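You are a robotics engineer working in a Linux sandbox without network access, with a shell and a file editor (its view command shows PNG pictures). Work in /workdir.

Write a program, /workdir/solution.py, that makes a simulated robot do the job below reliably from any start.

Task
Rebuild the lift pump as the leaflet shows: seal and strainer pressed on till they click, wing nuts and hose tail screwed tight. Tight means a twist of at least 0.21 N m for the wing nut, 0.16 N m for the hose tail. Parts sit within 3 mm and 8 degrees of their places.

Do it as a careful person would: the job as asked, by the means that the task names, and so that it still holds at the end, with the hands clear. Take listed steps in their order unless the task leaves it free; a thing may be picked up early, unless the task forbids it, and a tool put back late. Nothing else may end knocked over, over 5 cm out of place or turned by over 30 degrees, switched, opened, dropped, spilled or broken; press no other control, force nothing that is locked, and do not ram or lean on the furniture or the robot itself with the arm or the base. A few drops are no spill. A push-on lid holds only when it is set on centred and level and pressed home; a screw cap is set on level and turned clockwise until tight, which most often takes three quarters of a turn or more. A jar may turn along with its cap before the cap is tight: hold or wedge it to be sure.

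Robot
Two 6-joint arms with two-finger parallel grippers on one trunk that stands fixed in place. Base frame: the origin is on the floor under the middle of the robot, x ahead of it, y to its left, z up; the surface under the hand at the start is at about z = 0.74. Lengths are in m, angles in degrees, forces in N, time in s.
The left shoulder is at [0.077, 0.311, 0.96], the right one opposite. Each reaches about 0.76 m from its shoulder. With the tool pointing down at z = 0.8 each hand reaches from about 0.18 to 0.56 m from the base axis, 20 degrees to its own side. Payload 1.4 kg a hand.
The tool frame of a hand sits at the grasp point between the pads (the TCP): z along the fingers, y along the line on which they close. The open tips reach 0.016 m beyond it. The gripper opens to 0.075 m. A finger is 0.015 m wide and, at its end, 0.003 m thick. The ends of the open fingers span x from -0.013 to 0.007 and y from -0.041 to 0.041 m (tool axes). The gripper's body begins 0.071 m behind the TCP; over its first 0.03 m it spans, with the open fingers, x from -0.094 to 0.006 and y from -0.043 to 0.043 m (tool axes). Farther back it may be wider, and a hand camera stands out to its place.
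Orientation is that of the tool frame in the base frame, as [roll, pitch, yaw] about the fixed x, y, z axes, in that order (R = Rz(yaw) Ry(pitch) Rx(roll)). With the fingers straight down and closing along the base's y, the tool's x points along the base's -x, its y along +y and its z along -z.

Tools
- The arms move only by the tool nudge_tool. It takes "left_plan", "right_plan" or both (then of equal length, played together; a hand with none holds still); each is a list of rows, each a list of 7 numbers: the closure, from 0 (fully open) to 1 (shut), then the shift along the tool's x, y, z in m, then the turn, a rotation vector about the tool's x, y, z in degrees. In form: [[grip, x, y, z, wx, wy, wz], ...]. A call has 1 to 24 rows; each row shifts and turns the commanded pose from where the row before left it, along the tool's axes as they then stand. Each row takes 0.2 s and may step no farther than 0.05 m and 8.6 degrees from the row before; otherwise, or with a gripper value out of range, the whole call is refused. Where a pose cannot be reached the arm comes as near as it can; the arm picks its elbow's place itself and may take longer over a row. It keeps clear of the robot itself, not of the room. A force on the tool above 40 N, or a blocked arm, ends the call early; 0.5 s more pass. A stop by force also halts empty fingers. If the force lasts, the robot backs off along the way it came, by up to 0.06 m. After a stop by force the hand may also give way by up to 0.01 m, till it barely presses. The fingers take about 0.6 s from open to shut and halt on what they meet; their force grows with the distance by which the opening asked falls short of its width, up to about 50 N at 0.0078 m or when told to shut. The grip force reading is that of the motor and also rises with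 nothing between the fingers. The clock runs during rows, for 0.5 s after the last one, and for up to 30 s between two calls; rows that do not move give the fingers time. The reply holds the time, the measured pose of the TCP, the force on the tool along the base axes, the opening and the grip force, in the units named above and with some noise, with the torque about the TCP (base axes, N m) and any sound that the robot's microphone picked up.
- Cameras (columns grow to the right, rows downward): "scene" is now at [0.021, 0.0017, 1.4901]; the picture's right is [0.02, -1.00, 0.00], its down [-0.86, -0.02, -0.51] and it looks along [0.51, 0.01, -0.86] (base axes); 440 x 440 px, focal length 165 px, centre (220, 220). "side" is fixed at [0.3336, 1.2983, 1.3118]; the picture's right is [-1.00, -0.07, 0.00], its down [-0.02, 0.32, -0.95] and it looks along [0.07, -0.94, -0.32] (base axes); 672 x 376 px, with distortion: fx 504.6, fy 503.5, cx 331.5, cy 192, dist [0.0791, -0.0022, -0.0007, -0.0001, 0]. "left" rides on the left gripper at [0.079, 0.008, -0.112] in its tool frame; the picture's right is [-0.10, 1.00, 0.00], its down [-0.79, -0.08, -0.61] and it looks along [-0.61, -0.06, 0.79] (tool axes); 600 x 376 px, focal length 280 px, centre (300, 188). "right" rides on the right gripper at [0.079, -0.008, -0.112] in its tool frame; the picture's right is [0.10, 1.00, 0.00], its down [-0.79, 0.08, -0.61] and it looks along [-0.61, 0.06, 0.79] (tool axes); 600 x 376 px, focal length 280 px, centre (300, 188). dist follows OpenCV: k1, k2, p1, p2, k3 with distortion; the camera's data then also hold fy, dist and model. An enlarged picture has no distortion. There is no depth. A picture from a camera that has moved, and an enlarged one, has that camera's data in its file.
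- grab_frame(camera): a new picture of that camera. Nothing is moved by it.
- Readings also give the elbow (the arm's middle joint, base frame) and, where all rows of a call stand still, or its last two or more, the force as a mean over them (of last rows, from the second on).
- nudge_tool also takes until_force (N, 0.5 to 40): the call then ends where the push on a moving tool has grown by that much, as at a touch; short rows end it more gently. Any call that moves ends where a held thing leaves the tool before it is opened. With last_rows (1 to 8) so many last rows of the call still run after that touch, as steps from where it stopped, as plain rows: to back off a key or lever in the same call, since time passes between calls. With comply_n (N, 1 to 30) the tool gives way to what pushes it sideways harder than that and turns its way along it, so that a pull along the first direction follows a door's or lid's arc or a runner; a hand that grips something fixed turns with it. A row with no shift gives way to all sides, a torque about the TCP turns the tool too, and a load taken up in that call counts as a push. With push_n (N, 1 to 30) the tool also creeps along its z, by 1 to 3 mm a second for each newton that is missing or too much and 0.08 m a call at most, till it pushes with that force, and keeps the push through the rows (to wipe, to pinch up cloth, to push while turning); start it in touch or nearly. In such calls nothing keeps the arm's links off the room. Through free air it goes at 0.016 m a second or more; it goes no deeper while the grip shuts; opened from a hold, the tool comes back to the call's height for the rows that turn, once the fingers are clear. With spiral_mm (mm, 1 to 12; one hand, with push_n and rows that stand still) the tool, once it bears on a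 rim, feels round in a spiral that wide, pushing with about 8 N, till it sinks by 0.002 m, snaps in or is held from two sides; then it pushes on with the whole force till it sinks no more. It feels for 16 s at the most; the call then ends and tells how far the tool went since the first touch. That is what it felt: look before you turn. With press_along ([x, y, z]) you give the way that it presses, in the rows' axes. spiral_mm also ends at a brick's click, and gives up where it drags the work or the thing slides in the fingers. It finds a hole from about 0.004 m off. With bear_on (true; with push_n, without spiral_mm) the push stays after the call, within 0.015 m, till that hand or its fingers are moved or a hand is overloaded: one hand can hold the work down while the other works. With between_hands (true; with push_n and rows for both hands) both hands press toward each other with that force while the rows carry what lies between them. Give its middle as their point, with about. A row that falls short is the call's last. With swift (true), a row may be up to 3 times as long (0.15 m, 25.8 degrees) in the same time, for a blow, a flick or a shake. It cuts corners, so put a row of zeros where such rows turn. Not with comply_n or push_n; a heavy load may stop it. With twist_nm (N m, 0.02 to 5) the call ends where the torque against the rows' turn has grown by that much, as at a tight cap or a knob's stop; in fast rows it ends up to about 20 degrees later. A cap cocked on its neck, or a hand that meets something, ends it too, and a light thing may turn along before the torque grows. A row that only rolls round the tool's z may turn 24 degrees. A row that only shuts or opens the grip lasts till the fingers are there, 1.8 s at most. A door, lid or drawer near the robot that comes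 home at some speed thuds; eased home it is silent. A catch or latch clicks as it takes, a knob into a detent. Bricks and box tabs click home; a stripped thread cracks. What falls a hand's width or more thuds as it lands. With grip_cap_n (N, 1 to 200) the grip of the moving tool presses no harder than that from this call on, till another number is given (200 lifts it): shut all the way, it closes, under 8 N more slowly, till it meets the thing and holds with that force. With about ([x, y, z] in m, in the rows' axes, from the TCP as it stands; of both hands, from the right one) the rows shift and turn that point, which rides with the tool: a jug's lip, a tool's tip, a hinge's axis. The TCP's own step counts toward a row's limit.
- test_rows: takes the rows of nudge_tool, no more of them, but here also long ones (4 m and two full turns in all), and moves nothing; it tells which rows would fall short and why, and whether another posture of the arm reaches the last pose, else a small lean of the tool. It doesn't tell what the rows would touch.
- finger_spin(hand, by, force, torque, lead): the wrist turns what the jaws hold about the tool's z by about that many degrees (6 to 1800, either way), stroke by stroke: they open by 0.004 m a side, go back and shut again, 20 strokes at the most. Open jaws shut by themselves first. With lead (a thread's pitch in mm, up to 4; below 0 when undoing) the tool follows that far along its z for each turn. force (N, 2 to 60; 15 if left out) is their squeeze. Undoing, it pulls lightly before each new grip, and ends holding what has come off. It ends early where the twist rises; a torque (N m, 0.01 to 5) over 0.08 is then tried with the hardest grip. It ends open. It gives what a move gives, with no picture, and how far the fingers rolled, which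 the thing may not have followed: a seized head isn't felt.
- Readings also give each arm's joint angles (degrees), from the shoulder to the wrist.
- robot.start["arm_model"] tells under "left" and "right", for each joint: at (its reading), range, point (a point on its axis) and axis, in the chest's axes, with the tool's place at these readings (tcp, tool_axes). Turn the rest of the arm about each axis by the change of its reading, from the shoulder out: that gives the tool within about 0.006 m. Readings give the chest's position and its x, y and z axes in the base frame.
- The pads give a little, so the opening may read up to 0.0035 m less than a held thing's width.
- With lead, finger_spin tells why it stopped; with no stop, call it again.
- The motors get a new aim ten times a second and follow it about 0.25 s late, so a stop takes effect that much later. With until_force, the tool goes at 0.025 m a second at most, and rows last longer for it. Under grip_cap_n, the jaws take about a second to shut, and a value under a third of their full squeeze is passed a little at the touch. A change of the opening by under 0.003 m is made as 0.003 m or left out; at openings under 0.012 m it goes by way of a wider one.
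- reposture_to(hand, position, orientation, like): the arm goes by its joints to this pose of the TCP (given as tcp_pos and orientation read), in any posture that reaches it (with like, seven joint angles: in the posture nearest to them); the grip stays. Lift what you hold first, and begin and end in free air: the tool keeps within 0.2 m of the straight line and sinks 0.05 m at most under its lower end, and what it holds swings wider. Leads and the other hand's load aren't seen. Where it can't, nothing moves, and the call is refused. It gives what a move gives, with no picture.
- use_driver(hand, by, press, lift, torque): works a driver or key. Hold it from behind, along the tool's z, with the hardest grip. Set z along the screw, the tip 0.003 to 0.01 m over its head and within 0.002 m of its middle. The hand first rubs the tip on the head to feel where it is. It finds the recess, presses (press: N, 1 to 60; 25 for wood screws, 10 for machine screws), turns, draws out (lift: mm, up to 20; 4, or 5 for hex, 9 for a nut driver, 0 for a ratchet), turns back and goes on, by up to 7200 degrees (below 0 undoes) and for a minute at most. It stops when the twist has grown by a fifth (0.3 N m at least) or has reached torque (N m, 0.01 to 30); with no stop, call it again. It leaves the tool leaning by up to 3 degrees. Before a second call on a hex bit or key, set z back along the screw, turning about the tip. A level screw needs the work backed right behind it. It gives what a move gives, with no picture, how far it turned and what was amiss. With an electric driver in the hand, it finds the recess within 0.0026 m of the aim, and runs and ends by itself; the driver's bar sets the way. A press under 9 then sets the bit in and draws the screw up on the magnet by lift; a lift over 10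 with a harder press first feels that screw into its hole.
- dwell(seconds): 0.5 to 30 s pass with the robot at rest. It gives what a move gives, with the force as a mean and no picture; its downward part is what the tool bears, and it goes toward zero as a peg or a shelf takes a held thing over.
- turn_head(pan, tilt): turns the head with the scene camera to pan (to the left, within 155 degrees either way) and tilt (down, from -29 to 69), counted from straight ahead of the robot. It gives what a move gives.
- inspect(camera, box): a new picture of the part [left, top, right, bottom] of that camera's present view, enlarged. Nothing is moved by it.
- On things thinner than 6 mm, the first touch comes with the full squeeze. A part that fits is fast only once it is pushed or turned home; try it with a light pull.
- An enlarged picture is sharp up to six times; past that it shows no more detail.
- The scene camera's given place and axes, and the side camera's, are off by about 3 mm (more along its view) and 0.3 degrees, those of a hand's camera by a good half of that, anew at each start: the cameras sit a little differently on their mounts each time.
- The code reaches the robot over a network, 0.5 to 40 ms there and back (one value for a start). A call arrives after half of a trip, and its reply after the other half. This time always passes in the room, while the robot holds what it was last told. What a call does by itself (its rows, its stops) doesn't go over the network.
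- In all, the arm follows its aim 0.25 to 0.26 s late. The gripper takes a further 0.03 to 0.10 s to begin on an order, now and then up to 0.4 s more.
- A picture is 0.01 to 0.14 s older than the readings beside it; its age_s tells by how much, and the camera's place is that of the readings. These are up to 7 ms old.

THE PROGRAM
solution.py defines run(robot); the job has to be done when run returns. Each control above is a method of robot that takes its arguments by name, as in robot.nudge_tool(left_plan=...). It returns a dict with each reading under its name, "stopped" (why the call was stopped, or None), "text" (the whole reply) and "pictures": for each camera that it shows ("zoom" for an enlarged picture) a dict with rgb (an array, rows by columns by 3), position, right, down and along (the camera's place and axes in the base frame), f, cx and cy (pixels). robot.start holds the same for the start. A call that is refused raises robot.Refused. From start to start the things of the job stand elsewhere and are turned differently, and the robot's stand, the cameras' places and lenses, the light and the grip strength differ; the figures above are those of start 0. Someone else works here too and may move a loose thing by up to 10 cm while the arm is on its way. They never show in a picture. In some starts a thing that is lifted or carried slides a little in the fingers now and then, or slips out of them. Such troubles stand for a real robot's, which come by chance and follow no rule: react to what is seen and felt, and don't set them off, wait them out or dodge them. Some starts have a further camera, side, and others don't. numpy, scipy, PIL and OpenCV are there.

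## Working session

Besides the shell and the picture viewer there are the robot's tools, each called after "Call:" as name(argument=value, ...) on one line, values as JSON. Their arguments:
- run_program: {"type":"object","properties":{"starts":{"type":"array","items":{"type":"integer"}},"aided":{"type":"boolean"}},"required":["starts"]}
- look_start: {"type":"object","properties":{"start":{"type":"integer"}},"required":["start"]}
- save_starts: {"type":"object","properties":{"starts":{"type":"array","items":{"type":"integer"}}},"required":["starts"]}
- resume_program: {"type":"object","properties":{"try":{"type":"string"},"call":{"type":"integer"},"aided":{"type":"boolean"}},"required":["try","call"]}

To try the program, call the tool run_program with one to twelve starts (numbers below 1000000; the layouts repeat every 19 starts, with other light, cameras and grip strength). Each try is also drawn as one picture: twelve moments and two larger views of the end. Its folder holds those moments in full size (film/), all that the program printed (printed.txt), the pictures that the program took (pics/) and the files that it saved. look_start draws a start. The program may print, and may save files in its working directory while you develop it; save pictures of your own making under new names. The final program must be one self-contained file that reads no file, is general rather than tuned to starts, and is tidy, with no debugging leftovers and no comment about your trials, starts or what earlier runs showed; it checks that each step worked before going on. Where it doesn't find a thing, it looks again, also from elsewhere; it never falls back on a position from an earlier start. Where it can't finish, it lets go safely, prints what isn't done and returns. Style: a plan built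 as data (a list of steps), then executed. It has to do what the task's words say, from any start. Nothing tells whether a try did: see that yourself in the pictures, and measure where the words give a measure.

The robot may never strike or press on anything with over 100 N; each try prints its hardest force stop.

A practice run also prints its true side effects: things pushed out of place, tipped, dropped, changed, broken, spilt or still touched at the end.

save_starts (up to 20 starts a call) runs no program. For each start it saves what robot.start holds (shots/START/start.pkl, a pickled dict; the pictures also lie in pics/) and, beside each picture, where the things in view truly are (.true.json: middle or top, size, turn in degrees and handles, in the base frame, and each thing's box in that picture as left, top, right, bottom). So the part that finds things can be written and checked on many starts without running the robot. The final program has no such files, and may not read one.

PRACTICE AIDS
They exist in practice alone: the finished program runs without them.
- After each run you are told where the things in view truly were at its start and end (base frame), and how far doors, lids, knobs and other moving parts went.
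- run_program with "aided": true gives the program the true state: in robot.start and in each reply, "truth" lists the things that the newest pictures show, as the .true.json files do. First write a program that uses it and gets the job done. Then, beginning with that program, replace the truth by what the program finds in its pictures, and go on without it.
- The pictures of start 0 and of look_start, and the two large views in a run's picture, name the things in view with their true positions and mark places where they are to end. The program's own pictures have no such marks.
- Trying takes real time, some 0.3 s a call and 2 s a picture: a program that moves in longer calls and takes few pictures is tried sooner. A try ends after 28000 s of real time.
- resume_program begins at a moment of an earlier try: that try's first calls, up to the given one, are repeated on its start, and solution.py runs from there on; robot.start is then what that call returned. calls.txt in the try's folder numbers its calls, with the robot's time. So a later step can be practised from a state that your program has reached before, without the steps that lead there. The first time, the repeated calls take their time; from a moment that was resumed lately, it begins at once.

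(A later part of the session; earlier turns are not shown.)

View /workdir/pics/m.png

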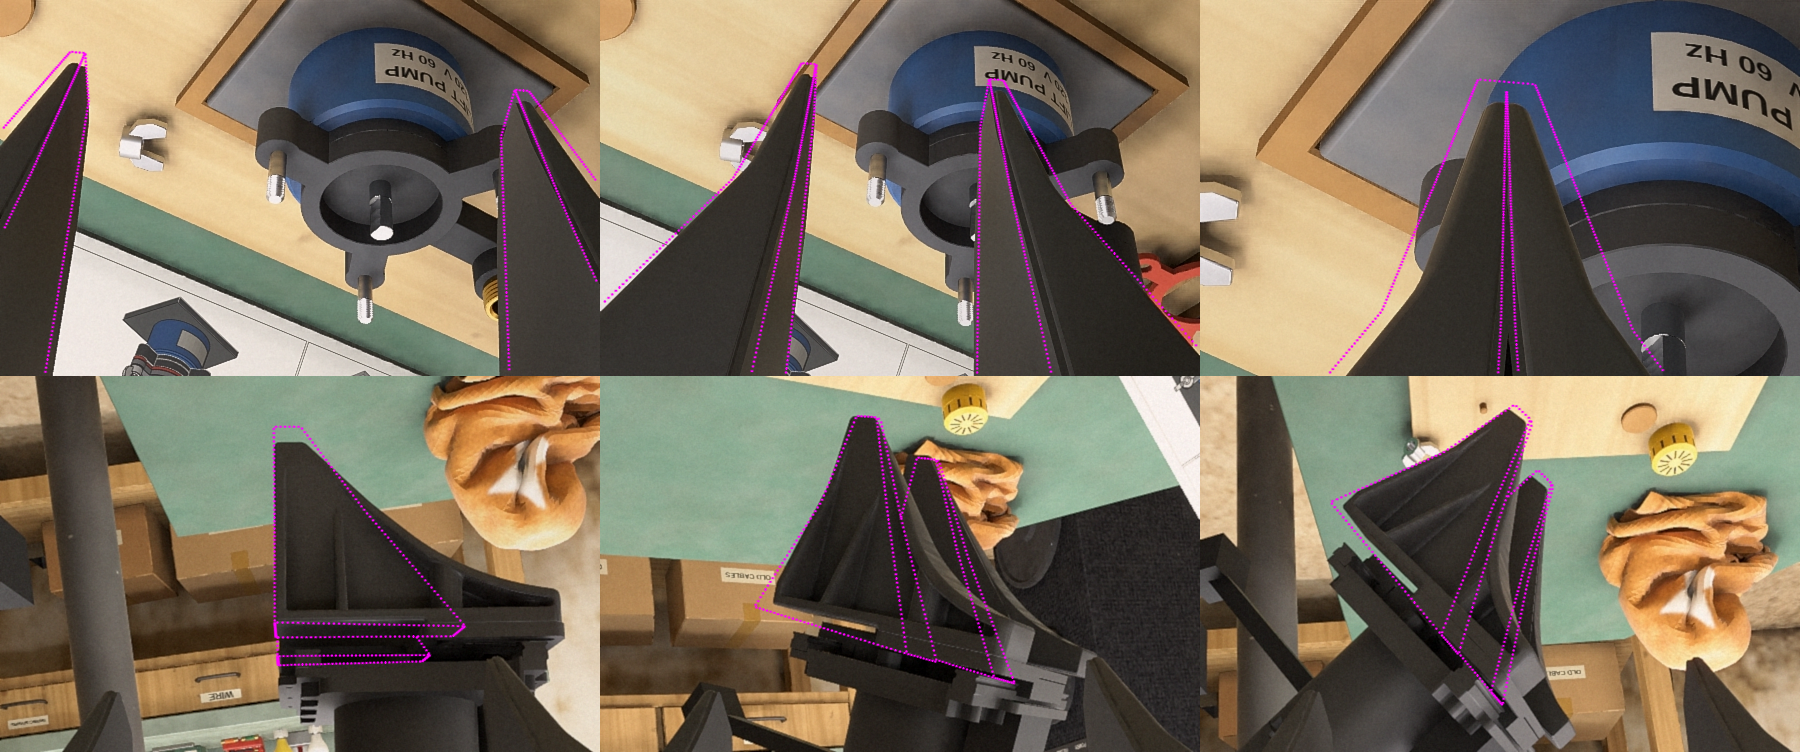

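```bash
cd /workdir; ls; ls dev; wc -l dev/*.py
```

```text
all_truth.txt
cal8.pkl
cal8b.pkl
dev
dq_left.pkl
dq_right.pkl
par.pkl
parts_T.pkl
pics
runs
shots
solution.py
start0
t1.py
t10.py
t11.py
t12.py
t13.py
t2.py
t3.py
t4.py
t5.py
t6.py
t7.py
t8.py
t9.py
base0.py
dog.py
e1.py
e2.py
e3.py
e4.py
e5.py
e6.py
geo.py
kin.py
m_parts.py
m_pump.py
mont.py
off.py
vis.py
  101 dev/base0.py
    9 dev/dog.py
   14 dev/e1.py
   10 dev/e2.py
   31 dev/e3.py
   30 dev/e4.py
   54 dev/e5.py
   52 dev/e6.py
  211 dev/geo.py
   67 dev/kin.py
   42 dev/m_parts.py
   29 dev/m_pump.py
   14 dev/mont.py
   67 dev/off.py
  133 dev/vis.py
  864 total
```

```bash
cd /workdir/dev; cat geo.py; cat kin.py
```

```text
import numpy as np
import cv2
from scipy.spatial import ConvexHull
from scipy.spatial.transform import Rotation

EX, EY, EZ = np.eye(3)


# ---------------------------------------------------------------- poses (mm, degrees)

def rot(vec):
    """Rotation matrix of a rotation vector in degrees."""
    return cv2.Rodrigues(np.radians(np.asarray(vec, float)))[0]


def rotvec(R):
    return np.degrees(Rotation.from_matrix(R).as_rotvec())


def pose(p=(0, 0, 0), R=None):
    T = np.eye(4)
    T[:3, 3] = p
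    if R is not None:
        T[:3, :3] = R
    return T


def spin(angle):
    return pose(R=rot(EZ * angle))


def inv(T):
    return pose(-T[:3, :3].T @ T[:3, 3], T[:3, :3].T)


def apply(T, P):
    return np.asarray(P, float) @ T[:3, :3].T + T[:3, 3]


def shifted(T, d):
    return pose(T[:3, 3] + d, T[:3, :3])


def moved(T, d):
    """T shifted by d[:3] and turned by d[3:] about its own origin, both along the outer axes."""
    return pose(T[:3, 3] + d[:3], rot(d[3:]) @ T[:3, :3])


def gap(A, B):
    """The d for which moved(A, d) is B."""
    return np.r_[B[:3, 3] - A[:3, 3], rotvec(B[:3, :3] @ A[:3, :3].T)]


def norm(v):
    return np.linalg.norm(v, axis=-1)


def unit(v):
    return v / np.maximum(norm(v), 1e-12)[..., None]


def wrap(angle, period=360.0):
    return (angle + period / 2) % period - period / 2


def polar(r, angle, z=0.0):
    return np.array([r * np.cos(np.radians(angle)), r * np.sin(np.radians(angle)), z])


def bearing(v):
    return np.degrees(np.arctan2(v[1], v[0]))


def angle_between(a, b):
    return np.degrees(np.arccos(np.clip(unit(a) @ unit(b), -1, 1)))


def upright(T):
    """T with the smallest turn that sets its z axis vertical."""
    z = T[:3, 2]
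    return pose(T[:3, 3], rot(unit(np.cross(z, EZ) + 1e-9 * EX) * angle_between(z, EZ)) @ T[:3, :3])


# ---------------------------------------------------------------- solids

class Lathe:
    """Solid of revolution about a vertical axis; the profile (r, z) runs anticlockwise."""

    def __init__(self, profile, at=(0, 0), rings=None):
        self.a = np.array(profile, float)
        self.b = np.roll(self.a, -1, 0)
        self.at = np.array([at[0], at[1], 0.0])
        self.rings = range(len(self.a)) if rings is None else rings

    def edges(self, eye, step):
        """Points and tangents along the rims and along the outline seen from eye."""
        e = eye - self.at
        P, D = [], []
        for r, z in self.a[list(self.rings)]:
            if r > 0:
                t = np.linspace(0, 2 * np.pi, max(12, int(2 * np.pi * r / step)), endpoint=False)
                P.append(np.c_[r * np.cos(t), r * np.sin(t), z + 0 * t])
                D.append(np.c_[-np.sin(t), np.cos(t), 0 * t])
        for (r0, z0), (r1, z1) in zip(self.a, self.b):
            if z1 - z0 > 0.9 and max(r0, r1) > 0:
                c = (r0 + (r1 - r0) / (z1 - z0) * (e[2] - z0)) / max(np.hypot(e[0], e[1]), 1e-6)
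                n = max(1, int((z1 - z0) / step))
                s = (np.arange(n)[:, None] + 0.5) / n
                for side in (-1, 1) if abs(c) < 1 else ():
                    t = bearing(e) + side * np.degrees(np.arccos(c))
                    p, q = polar(r0, t, z0), polar(r1, t, z1)
                    P.append(p + s * (q - p))
                    D.append(np.tile(unit(q - p), (n, 1)))
        if not P:
            return np.zeros((0, 3)), np.zeros((0, 3))
        return np.vstack(P) + self.at, np.vstack(D)

    def blocks(self, P, U, near):
        """Whether the rays from P along U meet the surface beyond the distance near."""
        P = P - self.at
        hit = np.zeros(len(P), bool)
        uu, pu, pp = (U[:, :2] ** 2).sum(1), (P[:, :2] * U[:, :2]).sum(1), (P[:, :2] ** 2).sum(1)
        with np.errstate(all='ignore'):
            for (r0, z0), (r1, z1) in zip(self.a, self.b):
                if abs(z1 - z0) < 1e-6:
                    t = (z0 - P[:, 2]) / U[:, 2]
                    r = np.sqrt(pp + 2 * t * pu + t * t * uu)
                    hit |= (t > near) & (r >= min(r0, r1)) & (r <= max(r0, r1))
                elif max(r0, r1) > 0:
                    k = (r1 - r0) / (z1 - z0)
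                    m, n = r0 + k * (P[:, 2] - z0), k * U[:, 2]
                    A, B = uu - n * n, pu - m * n
                    root = np.sqrt(B * B - A * (pp - m * m))
                    for t in ((-B - root) / A, (-B + root) / A):
                        z = P[:, 2] + t * U[:, 2]
                        hit |= (t > near) & (z >= min(z0, z1)) & (z <= max(z0, z1))
        return hit

    def distance(self, P):
        """Signed distance, below zero inside."""
        Q = np.c_[norm(P[:, :2] - self.at[:2]) + 1e-9, P[:, 2]][:, None] - self.a
        d = self.b - self.a
        s = np.clip((Q * d).sum(2) / (d * d).sum(1), 0, 1)
        on_axis = (self.a[:, 0] == 0) & (self.b[:, 0] == 0)
        dist = norm(Q - s[..., None] * d)[:, ~on_axis].min(1)
        crosses = (Q[..., 1] >= 0) != (Q[..., 1] >= d[:, 1])
        right = (Q[..., 0] * d[:, 1] - Q[..., 1] * d[:, 0]) * d[:, 1] < 0
        return np.where((crosses & right).sum(1) % 2, -dist, dist)


class Convex:
    """Convex hull of some corners."""

    def __init__(self, corners, drawn=True):
        self.corners = np.array(corners, float)
        hull = ConvexHull(self.corners)
        self.planes = np.unique(hull.equations.round(6), axis=0)
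        self.lines = sorted({tuple(sorted(set(hull.simplices[i]) & set(hull.simplices[j])))
                             for i, near in enumerate(hull.neighbors) for j in near
                             if drawn and hull.equations[i, :3] @ hull.equations[j, :3] < 0.97})

    def edges(self, eye, step):
        P, D = [np.zeros((0, 3))], [np.zeros((0, 3))]
        for i, j in self.lines:
            p, q = self.corners[i], self.corners[j]
            n = int(norm(q - p) / step + 0.4)
            P.append(p + (np.arange(n)[:, None] + 0.5) / max(n, 1) * (q - p))
            D.append(np.tile(unit(q - p), (n, 1)))
        return np.vstack(P), np.vstack(D)

    def blocks(self, P, U, near):
        height, rate = P @ self.planes[:, :3].T + self.planes[:, 3], U @ self.planes[:, :3].T
        t = -height / np.where(np.abs(rate) < 1e-9, 1e-9, rate)
        enter = np.where(rate <= -1e-9, t, near).max(1)
        return np.where(rate > -1e-9, t, np.inf).min(1) > np.maximum(enter, near)

    def distance(self, P):
        return (P @ self.planes[:, :3].T + self.planes[:, 3]).max(1)


def box(xs, ys, zs, turn=0.0, drawn=True):
    return Convex(apply(spin(turn), [(x, y, z) for x in xs for y in ys for z in zs]), drawn)


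def tube(inner, outer, z0, z1, at=(0, 0)):
    return Lathe([(inner, z0), (outer, z0), (outer, z1), (inner, z1)], at)


class Shape:
    """A union of solids."""

    def __init__(self, *solids):
        self.solids = solids

    def distance(self, P):
        return np.min([s.distance(P) for s in self.solids], 0)

    def hides(self, P, eye):
        U = unit(eye - P)
        return np.any([s.blocks(P, U, 0.25) for s in self.solids], 0)

    def visible_edges(self, eye, step, wanted=None):
        found = [s.edges(eye, step) for s in self.solids]
        P, D = np.vstack([p for p, _ in found]), np.vstack([d for _, d in found])
        owner = np.repeat(np.arange(len(found)), [len(p) for p, _ in found])
        keep = np.ones(len(P), bool) if wanted is None else wanted(P)
        keep[keep] = ~self.hides(P[keep], eye)
        for i, s in enumerate(self.solids):
            others = keep & (owner != i)
            keep[others] = s.distance(P[others]) > 0.05
        return P[keep], D[keep]


# ---------------------------------------------------------------- arm kinematics

JOINTS = [0, 1, 3, 4, 5, 6]


def camera_pose(picture):
    axes = np.stack([picture['right'], picture['down'], picture['along']], 1)
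    return pose(np.array(picture['position']) * 1000, Rotation.from_matrix(axes).as_matrix())


def read_pose(reply, hand):
    R = Rotation.from_euler('xyz', reply[hand + '_orientation'], degrees=True).as_matrix()
    return pose(np.array(reply[hand + '_tcp_pos']) * 1000, R)


def tool_pose(p, yaw, tilt):
    """Fingers down, leaning by tilt toward the bearing yaw, the camera behind them."""
    return pose(p, rot(EZ * yaw) @ rot(-EY * tilt) @ np.diag([-1.0, 1.0, -1.0]))


class Chain:
    """Forward and inverse kinematics of one arm, as its motors read it."""

    def __init__(self, start, hand):
        model = start['arm_model'][hand]
        chest = pose(np.array(start['chest position']) * 1000, np.array(start['chest axes']).T)
        self.home = np.array(model['at'])[JOINTS]
        self.low, self.high = np.array(model['range'])[JOINTS].T
        self.points = apply(chest, np.array(model['point'])[JOINTS] * 1000)
        self.axes = unit(np.array(model['axis'])[JOINTS] @ chest[:3, :3].T)
        self.tool = chest @ pose(np.array(model['tcp']) * 1000,
                                 Rotation.from_matrix(np.array(model['tool_axes']).T).as_matrix())

    def links(self, q):
        """The tool's pose, and a point on each joint's axis with that axis."""
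        R, t, points, axes = np.eye(3), np.zeros(3), [], []
        for point, axis, angle in zip(self.points, self.axes, q - self.home):
            points.append(R @ point + t)
            axes.append(R @ axis)
            R = R @ rot(axis * angle)
            t = points[-1] - R @ point
        return pose(t, R) @ self.tool, np.array(points), np.array(axes)

    def forward(self, q):
        return self.links(q)[0]

    def jacobian(self, q):
        T, points, axes = self.links(q)
        return T, np.vstack([np.radians(np.cross(axes, T[:3, 3] - points)).T, axes.T])

    def inverse(self, goal, q, margin=0.0):
        """Joint angles for goal, searched from q on; None if out of reach."""
        weight = np.array([1, 1, 1, 4, 4, 4.0])
        before = np.inf
        for _ in range(40):
            T, J = self.jacobian(q)
            miss, J = gap(T, goal) * weight, J * weight[:, None]
            if norm(miss) < 0.01:
                return q
            if abs(before - norm(miss)) < 0.002 * norm(miss):
                break
            before = norm(miss)
            step = np.linalg.solve(J.T @ J + 0.005 * np.eye(6), J.T @ miss)
            q = np.clip(q + step * min(1, 25 / np.abs(step).max()), self.low + margin, self.high - margin)
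        return None
```

```bash
cd /workdir/dev; cat vis.py; cat dog.py; cat off.py; cat m_pump.py; cat m_parts.py
```

```text
# ---------------------------------------------------------------- pictures and model fitting

class Picture:
    """An image with its pinhole model; poses given to it are in the camera's frame."""

    def __init__(self, rgb, f, cx, cy):
        self.rgb, self.f, self.c = rgb, f, np.array([cx - 0.5, cy - 0.5])
        self.size = np.array(rgb.shape[1::-1])
        self.smooth = cv2.GaussianBlur(rgb.astype(np.float32), (0, 0), 0.8)

    def project(self, X):
        return self.f * X[..., :2] / np.maximum(X[..., 2:], 1.0) + self.c

    def ray(self, uv):
        uv = np.asarray(uv, float)
        return np.concatenate([(uv - self.c) / self.f, np.ones(uv.shape[:-1] + (1,))], -1)

    def contains(self, X, margin=3):
        uv = self.project(X)
        return (X[..., 2] > 30) & np.all((uv > margin) & (uv < self.size - 1 - margin), -1)

    def sample(self, uv):
        uv = uv.astype(np.float32)
        return cv2.remap(self.smooth, uv[..., 0], uv[..., 1], cv2.INTER_LINEAR, borderMode=cv2.BORDER_REPLICATE)

    def outline(self, shape, T, others=(), spacing=7):
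        """The shape's visible edge points (own frame) and their normals in the image."""
        step = max(0.4, spacing * norm(T[:3, 3]) / self.f)
        P, D = shape.visible_edges(inv(T)[:3, 3], step, lambda P: self.contains(apply(T, P)))
        for other, To in others:
            free = ~other.hides(apply(inv(To) @ T, P), inv(To)[:3, 3])
            P, D = P[free], D[free]
        t = unit(self.project(apply(T, P + 0.01 * D)) - self.project(apply(T, P)))
        return P, t[:, ::-1] * [-1, 1]

    def edges_near(self, uv, n, reach):
        """Offsets along the normals n, and strengths, of the three best edges within reach."""
        s = np.arange(-reach - 2, reach + 3)
        line = uv[:, None] + s[:, None] * n[:, None]
        side = 1.5 * (n[:, ::-1] * [-1, 1])[:, None]
        colour = (self.sample(line) + self.sample(line + side) + self.sample(line - side)) / 3
        slope = norm(colour[:, 2:] - colour[:, :-2]) / 2
        a, b, c = slope[:, :-2], slope[:, 1:-1], slope[:, 2:]
        peak = np.where((b > a) & (b >= c), b, 0)
        offset = s[2:-2] + 0.5 * (a - c) / np.minimum(a - 2 * b + c, -1e-6)
        best = np.argsort(-peak * np.exp(-0.5 * (s[2:-2] / reach) ** 2), 1)[:, :3]
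        level = np.take_along_axis(norm(colour[:, 2:-2]), best, 1)
        return np.take_along_axis(offset, best, 1), np.take_along_axis(peak, best, 1) / (1.5 + 0.012 * level)

    def responses(self, shrink):
        """Edge response of the shrunken image across eight directions."""
        small = cv2.resize(self.smooth, None, fx=1 / shrink, fy=1 / shrink, interpolation=cv2.INTER_AREA)
        small = np.log(cv2.GaussianBlur(small, (0, 0), 0.7) + 25)
        gy, gx = np.gradient(small, axis=(0, 1))
        xx, xy, yy = (gx * gx).sum(2), (gx * gy).sum(2), (gy * gy).sum(2)
        maps = []
        for a in np.arange(8) * np.pi / 8:
            across = xx * np.cos(a) ** 2 + 2 * xy * np.cos(a) * np.sin(a) + yy * np.sin(a) ** 2
            m = np.maximum(across / (xx + yy + 1e-9) - 0.4, 0) ** 2 / 0.36 * np.tanh(np.sqrt(xx + yy) / 0.07)
            maps.append(cv2.GaussianBlur(m, (0, 0), 0.8))
        maps = np.array(maps)
        return maps - maps.mean(0)


def search(picture, shape, guesses, reach, others=(), shrink=3):
    """Slide each guessed pose over the picture by up to reach pixels; (score, pose), best first."""
    r = int(reach / shrink) + 1
    maps = np.pad(picture.responses(shrink), ((0, 0), (r + 1, r + 1), (r + 1, r + 1)))
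    windows = np.lib.stride_tricks.sliding_window_view(maps, (2 * r + 1, 2 * r + 1), (1, 2))
    found = []
    for T in guesses:
        P, n = picture.outline(shape, T, others, spacing=3 * shrink)
        if len(P) < 8:
            continue
        uv = np.round((picture.project(apply(T, P)) + 0.5) / shrink - 0.5).astype(int) + 1
        direction = np.round(np.arctan2(n[:, 1], n[:, 0]) / (np.pi / 8)).astype(int) % 8
        score = windows[direction, uv[:, 1], uv[:, 0]].sum(0) / (len(P) + 10)
        v, u = np.unravel_index(score.argmax(), score.shape)
        centre = picture.project(apply(T, P.mean(0)))
        a, b = picture.ray(centre), picture.ray(centre + shrink * np.array([u - r, v - r]))
        found.append((score[v, u], pose(R=rot(unit(np.cross(a, b)) * angle_between(a, b))) @ T))
    return sorted(found, key=lambda x: -x[0])


class Fit:
    """Result of fit(): the pose, what the pictures tell about it, and how well they agree."""

    def __init__(self, T, info, share, count):
        self.T, self.info, self.share, self.count = T, info, share, count


def fit(pictures, shape, T, mean, cov, others=(), reaches=(12, 8, 5, 3, 3)):
    """Pose of shape in the camera's frame from its edges, from T on, under a Gaussian prior."""
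    prior = np.linalg.inv(cov)
    info, share, count = np.zeros((6, 6)), 0.0, 0
    for reach in reaches:
        seen = []
        for picture in pictures:
            P, n = picture.outline(shape, T, others)
            if len(P):
                uv = picture.project(apply(T, P))
                offset, strength = picture.edges_near(uv, n, reach)
                seen.append((picture, P, n, (uv * n).sum(1)[:, None] + offset, strength))
        count = sum(len(s[1]) for s in seen)
        if count < 12:
            return Fit(mean, np.zeros((6, 6)), 0.0, count)
        for width in np.array([0.6, 0.45, 0.33, 0.25]) * reach:
            info, pull, agree = np.zeros((6, 6)), np.zeros(6), 0.0
            for picture, P, n, target, strength in seen:
                X = apply(T, P)
                miss = target - (picture.project(X) * n).sum(1)[:, None]
                weight = np.tanh(strength / 2) ** 2 / (1 + (miss / width) ** 2) ** 2
                best = weight.argmax(1)[:, None]
                miss, weight = np.take_along_axis(miss, best, 1)[:, 0], np.take_along_axis(weight, best, 1)[:, 0]
                g = picture.f / X[:, 2:] * np.c_[n, -(n * X[:, :2]).sum(1) / X[:, 2]]
                J = np.c_[g, np.radians(np.cross(X - T[:3, 3], g))]
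                trust = 1 / (1.0 + len(P) / 100)
                info += trust * (J.T * weight) @ J
                pull += trust * (J.T * weight) @ miss
                agree += weight.sum()
            T = moved(T, np.linalg.solve(info + prior, pull + prior @ gap(T, mean)))
            share = agree / count
    return Fit(T, info, share, count)


def spread(shift, turn, R=np.eye(3)):
    """Covariance of a pose from standard deviations along and about the axes R."""
    cov = np.zeros((6, 6))
    cov[:3, :3] = R @ np.diag(np.square(np.ones(3) * shift)) @ R.T
    cov[3:, 3:] = R @ np.diag(np.square(np.ones(3) * turn)) @ R.T
    return cov


import os as _os, threading as _th, faulthandler as _fh, sys as _sys
def watchdog(seconds):
    def bite():
        print('WATCHDOG'); _sys.stdout.flush()
        _fh.dump_traceback(open('watchdog.txt', 'w')); _os._exit(3)
    t = _th.Timer(seconds, bite); t.daemon = True; t.start()
    return t
# offline helpers
import pickle, sys, json, glob
sys.path.insert(0, '/workdir/dev')
exec(open('/workdir/dev/geo.py').read()); exec(open('/workdir/dev/vis.py').read())
from mont import mont
np.set_printoptions(precision=2, suppress=True, linewidth=170)
def cam_of(m):
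    return pose(np.array(m['position']) * 1000, Rotation.from_matrix(np.stack([m['right'], m['down'], m['along']], 1)).as_matrix())
def load_run(d):
    out = {}
    for name, cam, m, r in pickle.load(open(d + '/log.pkl', 'rb')):
        p = Picture(cv2.imread(f'{d}/{name}.png')[:, :, ::-1].copy(), m['f'], m['cx'], m['cy'])
        p.W = cam_of(m); p.r = r; p.cam = cam; p.name = name
        out[name] = p
    return out
def draw(p, items, scale=1, others=(), spacing=4):
    im = cv2.resize(p.rgb[:, :, ::-1], None, fx=scale, fy=scale, interpolation=cv2.INTER_CUBIC)
    for k, (shape, T) in enumerate(items):
        P, n = p.outline(shape, T, others, spacing=spacing)
        for u in (p.project(apply(T, P)) + 0.5) * scale - 0.5:
            cv2.circle(im, tuple(np.round(u * 16).astype(int)), 10, [(255, 0, 255), (0, 255, 0), (255, 255, 0), (0, 0, 255)][k % 4], -1, cv2.LINE_AA, 4)
    return im
def all_edges(shape, eye, step):
    f = [s.edges(eye, step) for s in shape.solids]
    return np.vstack([p for p, _ in f])
def fit_params(make, par, groups, free, sigma=1.0, rounds=(6, 4, 3, 2, 2), verbose=True, pose_cov=None):
    """groups: list of dict(pics, T, others). Joint GN on poses and shape parameters."""
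    from scipy.spatial import cKDTree
    par = dict(par); p0 = dict(par); m = len(free)
    for reach in rounds:
        shape = make(**par)
        pert = [make(**{**par, k: par[k] + 1e-4}) for k in free]
        H = np.eye(m) / sigma ** 2; g = np.array([p0[k] - par[k] for k in free]) / sigma ** 2
        back = []; ag = 0; n_all = 0
        for G in groups:
            T = G['T']; A = np.zeros((6 + m, 6 + m)); b = np.zeros(6 + m)
            for p in G['pics']:
                P, n = p.outline(shape, T, G.get('others', ()), spacing=4)
                if len(P) < 5: continue
                step = max(0.4, 4 * norm(T[:3, 3]) / p.f); eye = inv(T)[:3, 3]
                E0 = all_edges(shape, eye, step); idx = cKDTree(E0).query(P)[1]
                X = apply(T, P); uv = p.project(X)
                off, st = p.edges_near(uv, n, reach + 1)
                w = np.tanh(st / 2) ** 2 / (1 + (off / (0.45 * reach)) ** 2) ** 2
                bi = w.argmax(1)[:, None]; miss = np.take_along_axis(off, bi, 1)[:, 0]; w = np.take_along_axis(w, bi, 1)[:, 0]
                gg = p.f / X[:, 2:] * np.c_[n, -(n * X[:, :2]).sum(1) / X[:, 2]]
                Js = []
                for s in pert:
                    E1 = all_edges(s, eye, step)
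                    d = (E1[idx] - P) if len(E1) == len(E0) else E1[cKDTree(E1).query(P)[1]] - P
                    d[norm(d) > 0.01] = 0
                    Js.append(((d @ T[:3, :3].T) * gg).sum(1) / 1e-4)
                J = np.c_[gg, np.radians(np.cross(X - T[:3, 3], gg)), np.array(Js).T]
                A += (J.T * w) @ J; b += (J.T * w) @ miss; ag += w.sum(); n_all += len(w)
            pr = np.linalg.inv(G['cov']) if 'cov' in G else np.eye(6) * 0.01
            A[:6, :6] += pr
            if 'mean' in G: b[:6] += pr @ gap(T, G['mean'])
            Ai = np.linalg.inv(A[:6, :6])
            H += A[6:, 6:] - A[6:, :6] @ Ai @ A[:6, 6:]; g += b[6:] - A[6:, :6] @ Ai @ b[:6]
            back.append((G, Ai, A[:6, 6:], b[:6]))
        d = np.linalg.solve(H, g)
        for k, x in zip(free, d): par[k] += x
        for G, Ai, B, b in back: G['T'] = moved(G['T'], Ai @ (b - B @ d))
    if verbose:
        sd = np.sqrt(np.diag(np.linalg.inv(H)))
        print('share %.3f' % (ag / n_all), ', '.join(f'{k}={par[k]:.2f}' + (f'(±{s:.2f})' if s > 0.1 else '') for k, s in zip(free, sd)))
    return par
PP = dict(px=46.0, py=55.0, pz=8.0, fx=54.5, fy=63.5, fix=46.5, fiy=55.5, fz=6.0, br=35.0, bz=43.0, br2=33.0, bz2=45.0, hr=28.0, hz=66.0, cr=21.5, cz=56.0,
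          lr=8.0, lz=52.0, aw=6.0, sr=3.0, sz=85.0, sc=0.8, shr=4.0, shz=77.0, oy=62.0, orr=13.0, oz0=50.0, oz=74.0, tr=10.0, tz=84.0, tb=7.5, ow=7.0, ocz=1.0, az=66.0, oaz=66.0)
def make_pump(px, py, pz, fx, fy, fix, fiy, fz, br, bz, br2, bz2, hr, hz, cr, cz, lr, lz, aw, sr, sz, sc, shr, shz, oy, orr, oz0, oz, tr, tz, tb, ow, ocz, az, oaz):
    S = [box((-px, px), (-py, py), (0, pz)),
         box((-fx, -fix), (-fy, fy), (0, fz)), box((fix, fx), (-fy, fy), (0, fz)), box((-fx, fx), (-fy, -fiy), (0, fz)), box((-fx, fx), (fiy, fy), (0, fz)),
         Lathe([(0, pz - 1), (br, pz - 1), (br, bz), (br2, bz2), (0, bz2)]),
         Lathe([(0, bz2 - 1), (hr, bz2 - 1), (hr, hz), (cr, hz), (cr, cz), (0, cz)]),
         Lathe([(0, cz - 1), (shr, cz - 1), (shr, shz), (0, shz)], rings=()),
         Lathe([(0, oz0), (orr, oz0), (orr, oz), (0, oz)], (0, oy)),
         Lathe([(tb, oz - 1), (tr, oz - 1), (tr, tz), (tb, tz)], (0, oy)),
         box((-ow, ow), (25, 52), (lz, oaz))]
    for a in (-90, 30, 150):
        c = polar(44, a)
        S += [Lathe([(0, lz), (lr, lz), (lr, az), (0, az)], c), box((25, 44), (-aw, aw), (lz, az), a),
              Lathe([(0, az - 1), (sr, az - 1), (sr, sz - sc), (sr - sc, sz), (0, sz)], c, rings=(3,))]
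    return Shape(*S)
PP.update(fz=8.0, pz=6.0, oaz=63.0, bz=39.0, bz2=41.0, br=36.0, br2=34.0, cr=22.0, tb=7.8)
BP = dict(bx=125.0, by=290.0, bt=14.0, p1=-110.0, p2=-172.0, p3=-234.0, pgx=-75.0, pgr=2.4, pgz=6.0, rx=-75.0, ry=247.0, rr=11.0, ri=7.5, rz=8.0, tx=50.0, ty=256.0, trr=9.0, ttz=3.0,
          cx=50.0, cy=-150.0, crr=19.0, ccz=2.0, sx=50.0, sy=-240.0, srr=12.0, ssz=3.0)
def make_board(bx, by, bt, p1, p2, p3, pgx, pgr, pgz, rx, ry, rr, ri, rz, tx, ty, trr, ttz, cx, cy, crr, ccz, sx, sy, srr, ssz):
    return Shape(box((-bx, bx), (-by, by), (-bt, 0)), *[tube(0, pgr, -1, pgz, (pgx, y)) for y in (p1, p2, p3)], tube(ri, rr, -1, rz, (rx, ry)),
                 tube(0, trr, -1, ttz, (tx, ty)), tube(0, crr, -1, ccz, (cx, cy)), tube(0, srr, -1, ssz, (sx, sy)))
def make_all(**k):
    return Shape(*make_pump(**{a: k[a] for a in PP}).solids, *make_board(**{a: k[a] for a in BP}).solids)
def rough_hand(w):
    S = [box((-94, 8), (-90, 90), (-140, -69))]
    for s in (-1, 1):
        S.append(Convex([(x, s * (w / 2 + y), z) for x, y, z in [(-8, -1, 17), (2, -1, 17), (-8, 4, 17), (2, 4, 17), (16, -1, -50), (-50, -1, -71), (14, 28, -71), (-50, 28, -71), (14, 28, -50), (14, -1, -71)]]))
    return Shape(*S)
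FP = dict(xf=6.0, xb=-4.0, zt=16.0, t0=2.5, zk=-18.0, tk=9.0, xk=-27.0, xfk=6.0, zb=-62.0, tb=28.0, xm=-60.0, xfb=6.0, g0=0.0, gk=0.5, gb=2.0, tkb=9.0, tbb=20.0)
def make_fingers(w, xf, xb, zt, t0, zk, tk, xk, xfk, zb, tb, xm, xfb, g0, gk, gb, tkb, tbb):
    S = []
    for s in (-1, 1):
        tip = [(xf, g0, zt), (xb, g0, zt), (xf, t0, zt), (xb, t0, zt)]
        mid = [(xfk, gk, zk), (xk, gk, zk), (xfk, tk, zk), (xk, tkb, zk)]
        base = [(xfb, gb, zb), (xm, gb, zb), (xfb, tb, zb), (xm, tbb, zb)]
        for c in (tip + mid, mid + base):
            S.append(Convex([(x, s * (w / 2 + y), z) for x, y, z in c]))
    return Shape(*S)

SEAL = dict(r=10.0, h=8.0, c=0.4, ri=4.1, rc=5.0, z1=3.0, z2=5.0)
def make_seal(r, h, c, ri, rc, z1, z2):
    return Shape(Lathe([(ri, 0), (r, 0), (r, z1), (r, z2), (r, h), (rc, h), (ri, h - (rc - ri))]))
IMP = dict(r=20.0, t=2.0, hr=7.5, h=16.0, ri=4.2, fl=3.1, vz=11.0, a0=0.0, a1=10.0, a2=30.0, vt=0.8)
def make_impeller(r, t, hr, h, ri, fl, vz, a0, a1, a2, vt):
    S = [tube(ri, r, 0, t), tube(ri, hr, 1, h), box((-4, 4), (-fl - 2, -fl), (1, h - 0.001))]
    for k in range(6):
        pts = [polar(rr, a + 60 * k) for rr, a in ((7, a0), (13.5, a1), (19.7, a2))]
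        for p, q in zip(pts, pts[1:]):
            n = np.cross(unit(q - p), EZ) * vt
            S.append(Convex([e + s * n + z * EZ for e in (p, q) for s in (-1, 1) for z in (1, vz)]))
    return Shape(*S)
GAS = dict(r=29.0, ri=23.0, h=4.0, aw=5.0, er=8.0, hr=3.6)
def make_gasket(r, ri, h, aw, er, hr):
    return Shape(tube(ri, r, 0, h), *[s for a in (-90, 30, 150) for s in (tube(hr, er, 0, h, polar(44, a)), box((26, 39), (-aw, aw), (0, h), a))])
COV = dict(r=29.0, h1=7.0, dr=27.0, h2=11.0, sr=13.0, si=9.5, h=24.0, aw=5.5, er=8.0, hr=3.6, lh=7.0, dr0=27.0)
def make_cover(r, h1, dr, h2, sr, si, h, aw, er, hr, lh, dr0):
    return Shape(Lathe([(si, 0), (r, 0), (r, h1), (dr0, h1), (dr, h2), (sr, h2), (sr, h), (si, h)]), *[s for a in (-90, 30, 150) for s in (tube(hr, er, 0, lh, polar(44, a)), box((26, 39), (-aw, aw), (0, lh), a))])
NUT = dict(r=7.0, h=8.0, ri=3.3, t=1.8, x0=5.0, z0=3.0, x1=12.5, z1=6.0, x2=15.0, z2=11.5, x3=14.0, z3=19.0, x4=9.5, z4=19.0, x5=5.0, z5=8.0)
def make_nut(r, h, ri, t, x0, z0, x1, z1, x2, z2, x3, z3, x4, z4, x5, z5):
    W = [(x0, z0), (x1, z1), (x2, z2), (x3, z3), (x4, z4), (x5, z5)]
    return Shape(tube(ri, r, 0, h), *[Convex([(s * x, y, z) for x, z in W for y in (-t, t)]) for s in (-1, 1)])
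STR = dict(r=17.0, h=22.0, ri=13.5, d=11.0, c=0.8, rc=14.5)
def make_strainer(r, h, ri, d, c, rc):
    return Shape(Lathe([(0, d), (ri, d), (ri, 0), (r, 0), (r, h), (0, h)]))
POP = dict(r=7.0, h1=16.0, h2=18.0, sr=4.0, h=38.0, c=1.0, cb=1.0)
def make_poppet(r, h1, h2, sr, h, c, cb):
    return Shape(Lathe([(0, 0), (r - cb, 0), (r, cb), (r, h1), (sr, h2), (sr, h - c), (sr - c, h), (0, h)]))
TAIL = dict(r=14.8, h1=14.0, sr=6.5, br=7.5, h=35.5, tr=6.3, ti=4.5, ri=10.5, d=10.0, z0=19.0, z1=24.5, z2=30.0)
def make_tail(r, h1, sr, br, h, tr, ti, ri, d, z0, z1, z2):
    return Shape(Lathe([(ti, d), (ri, d), (ri, 0), (r, 0), (r, h1), (sr, h1), (sr, z0), (br, z0), (tr, z1), (br, z1), (tr, z2), (br, z2), (tr, h), (ti, h)], rings=(0,2,3,4,12,13)))
```

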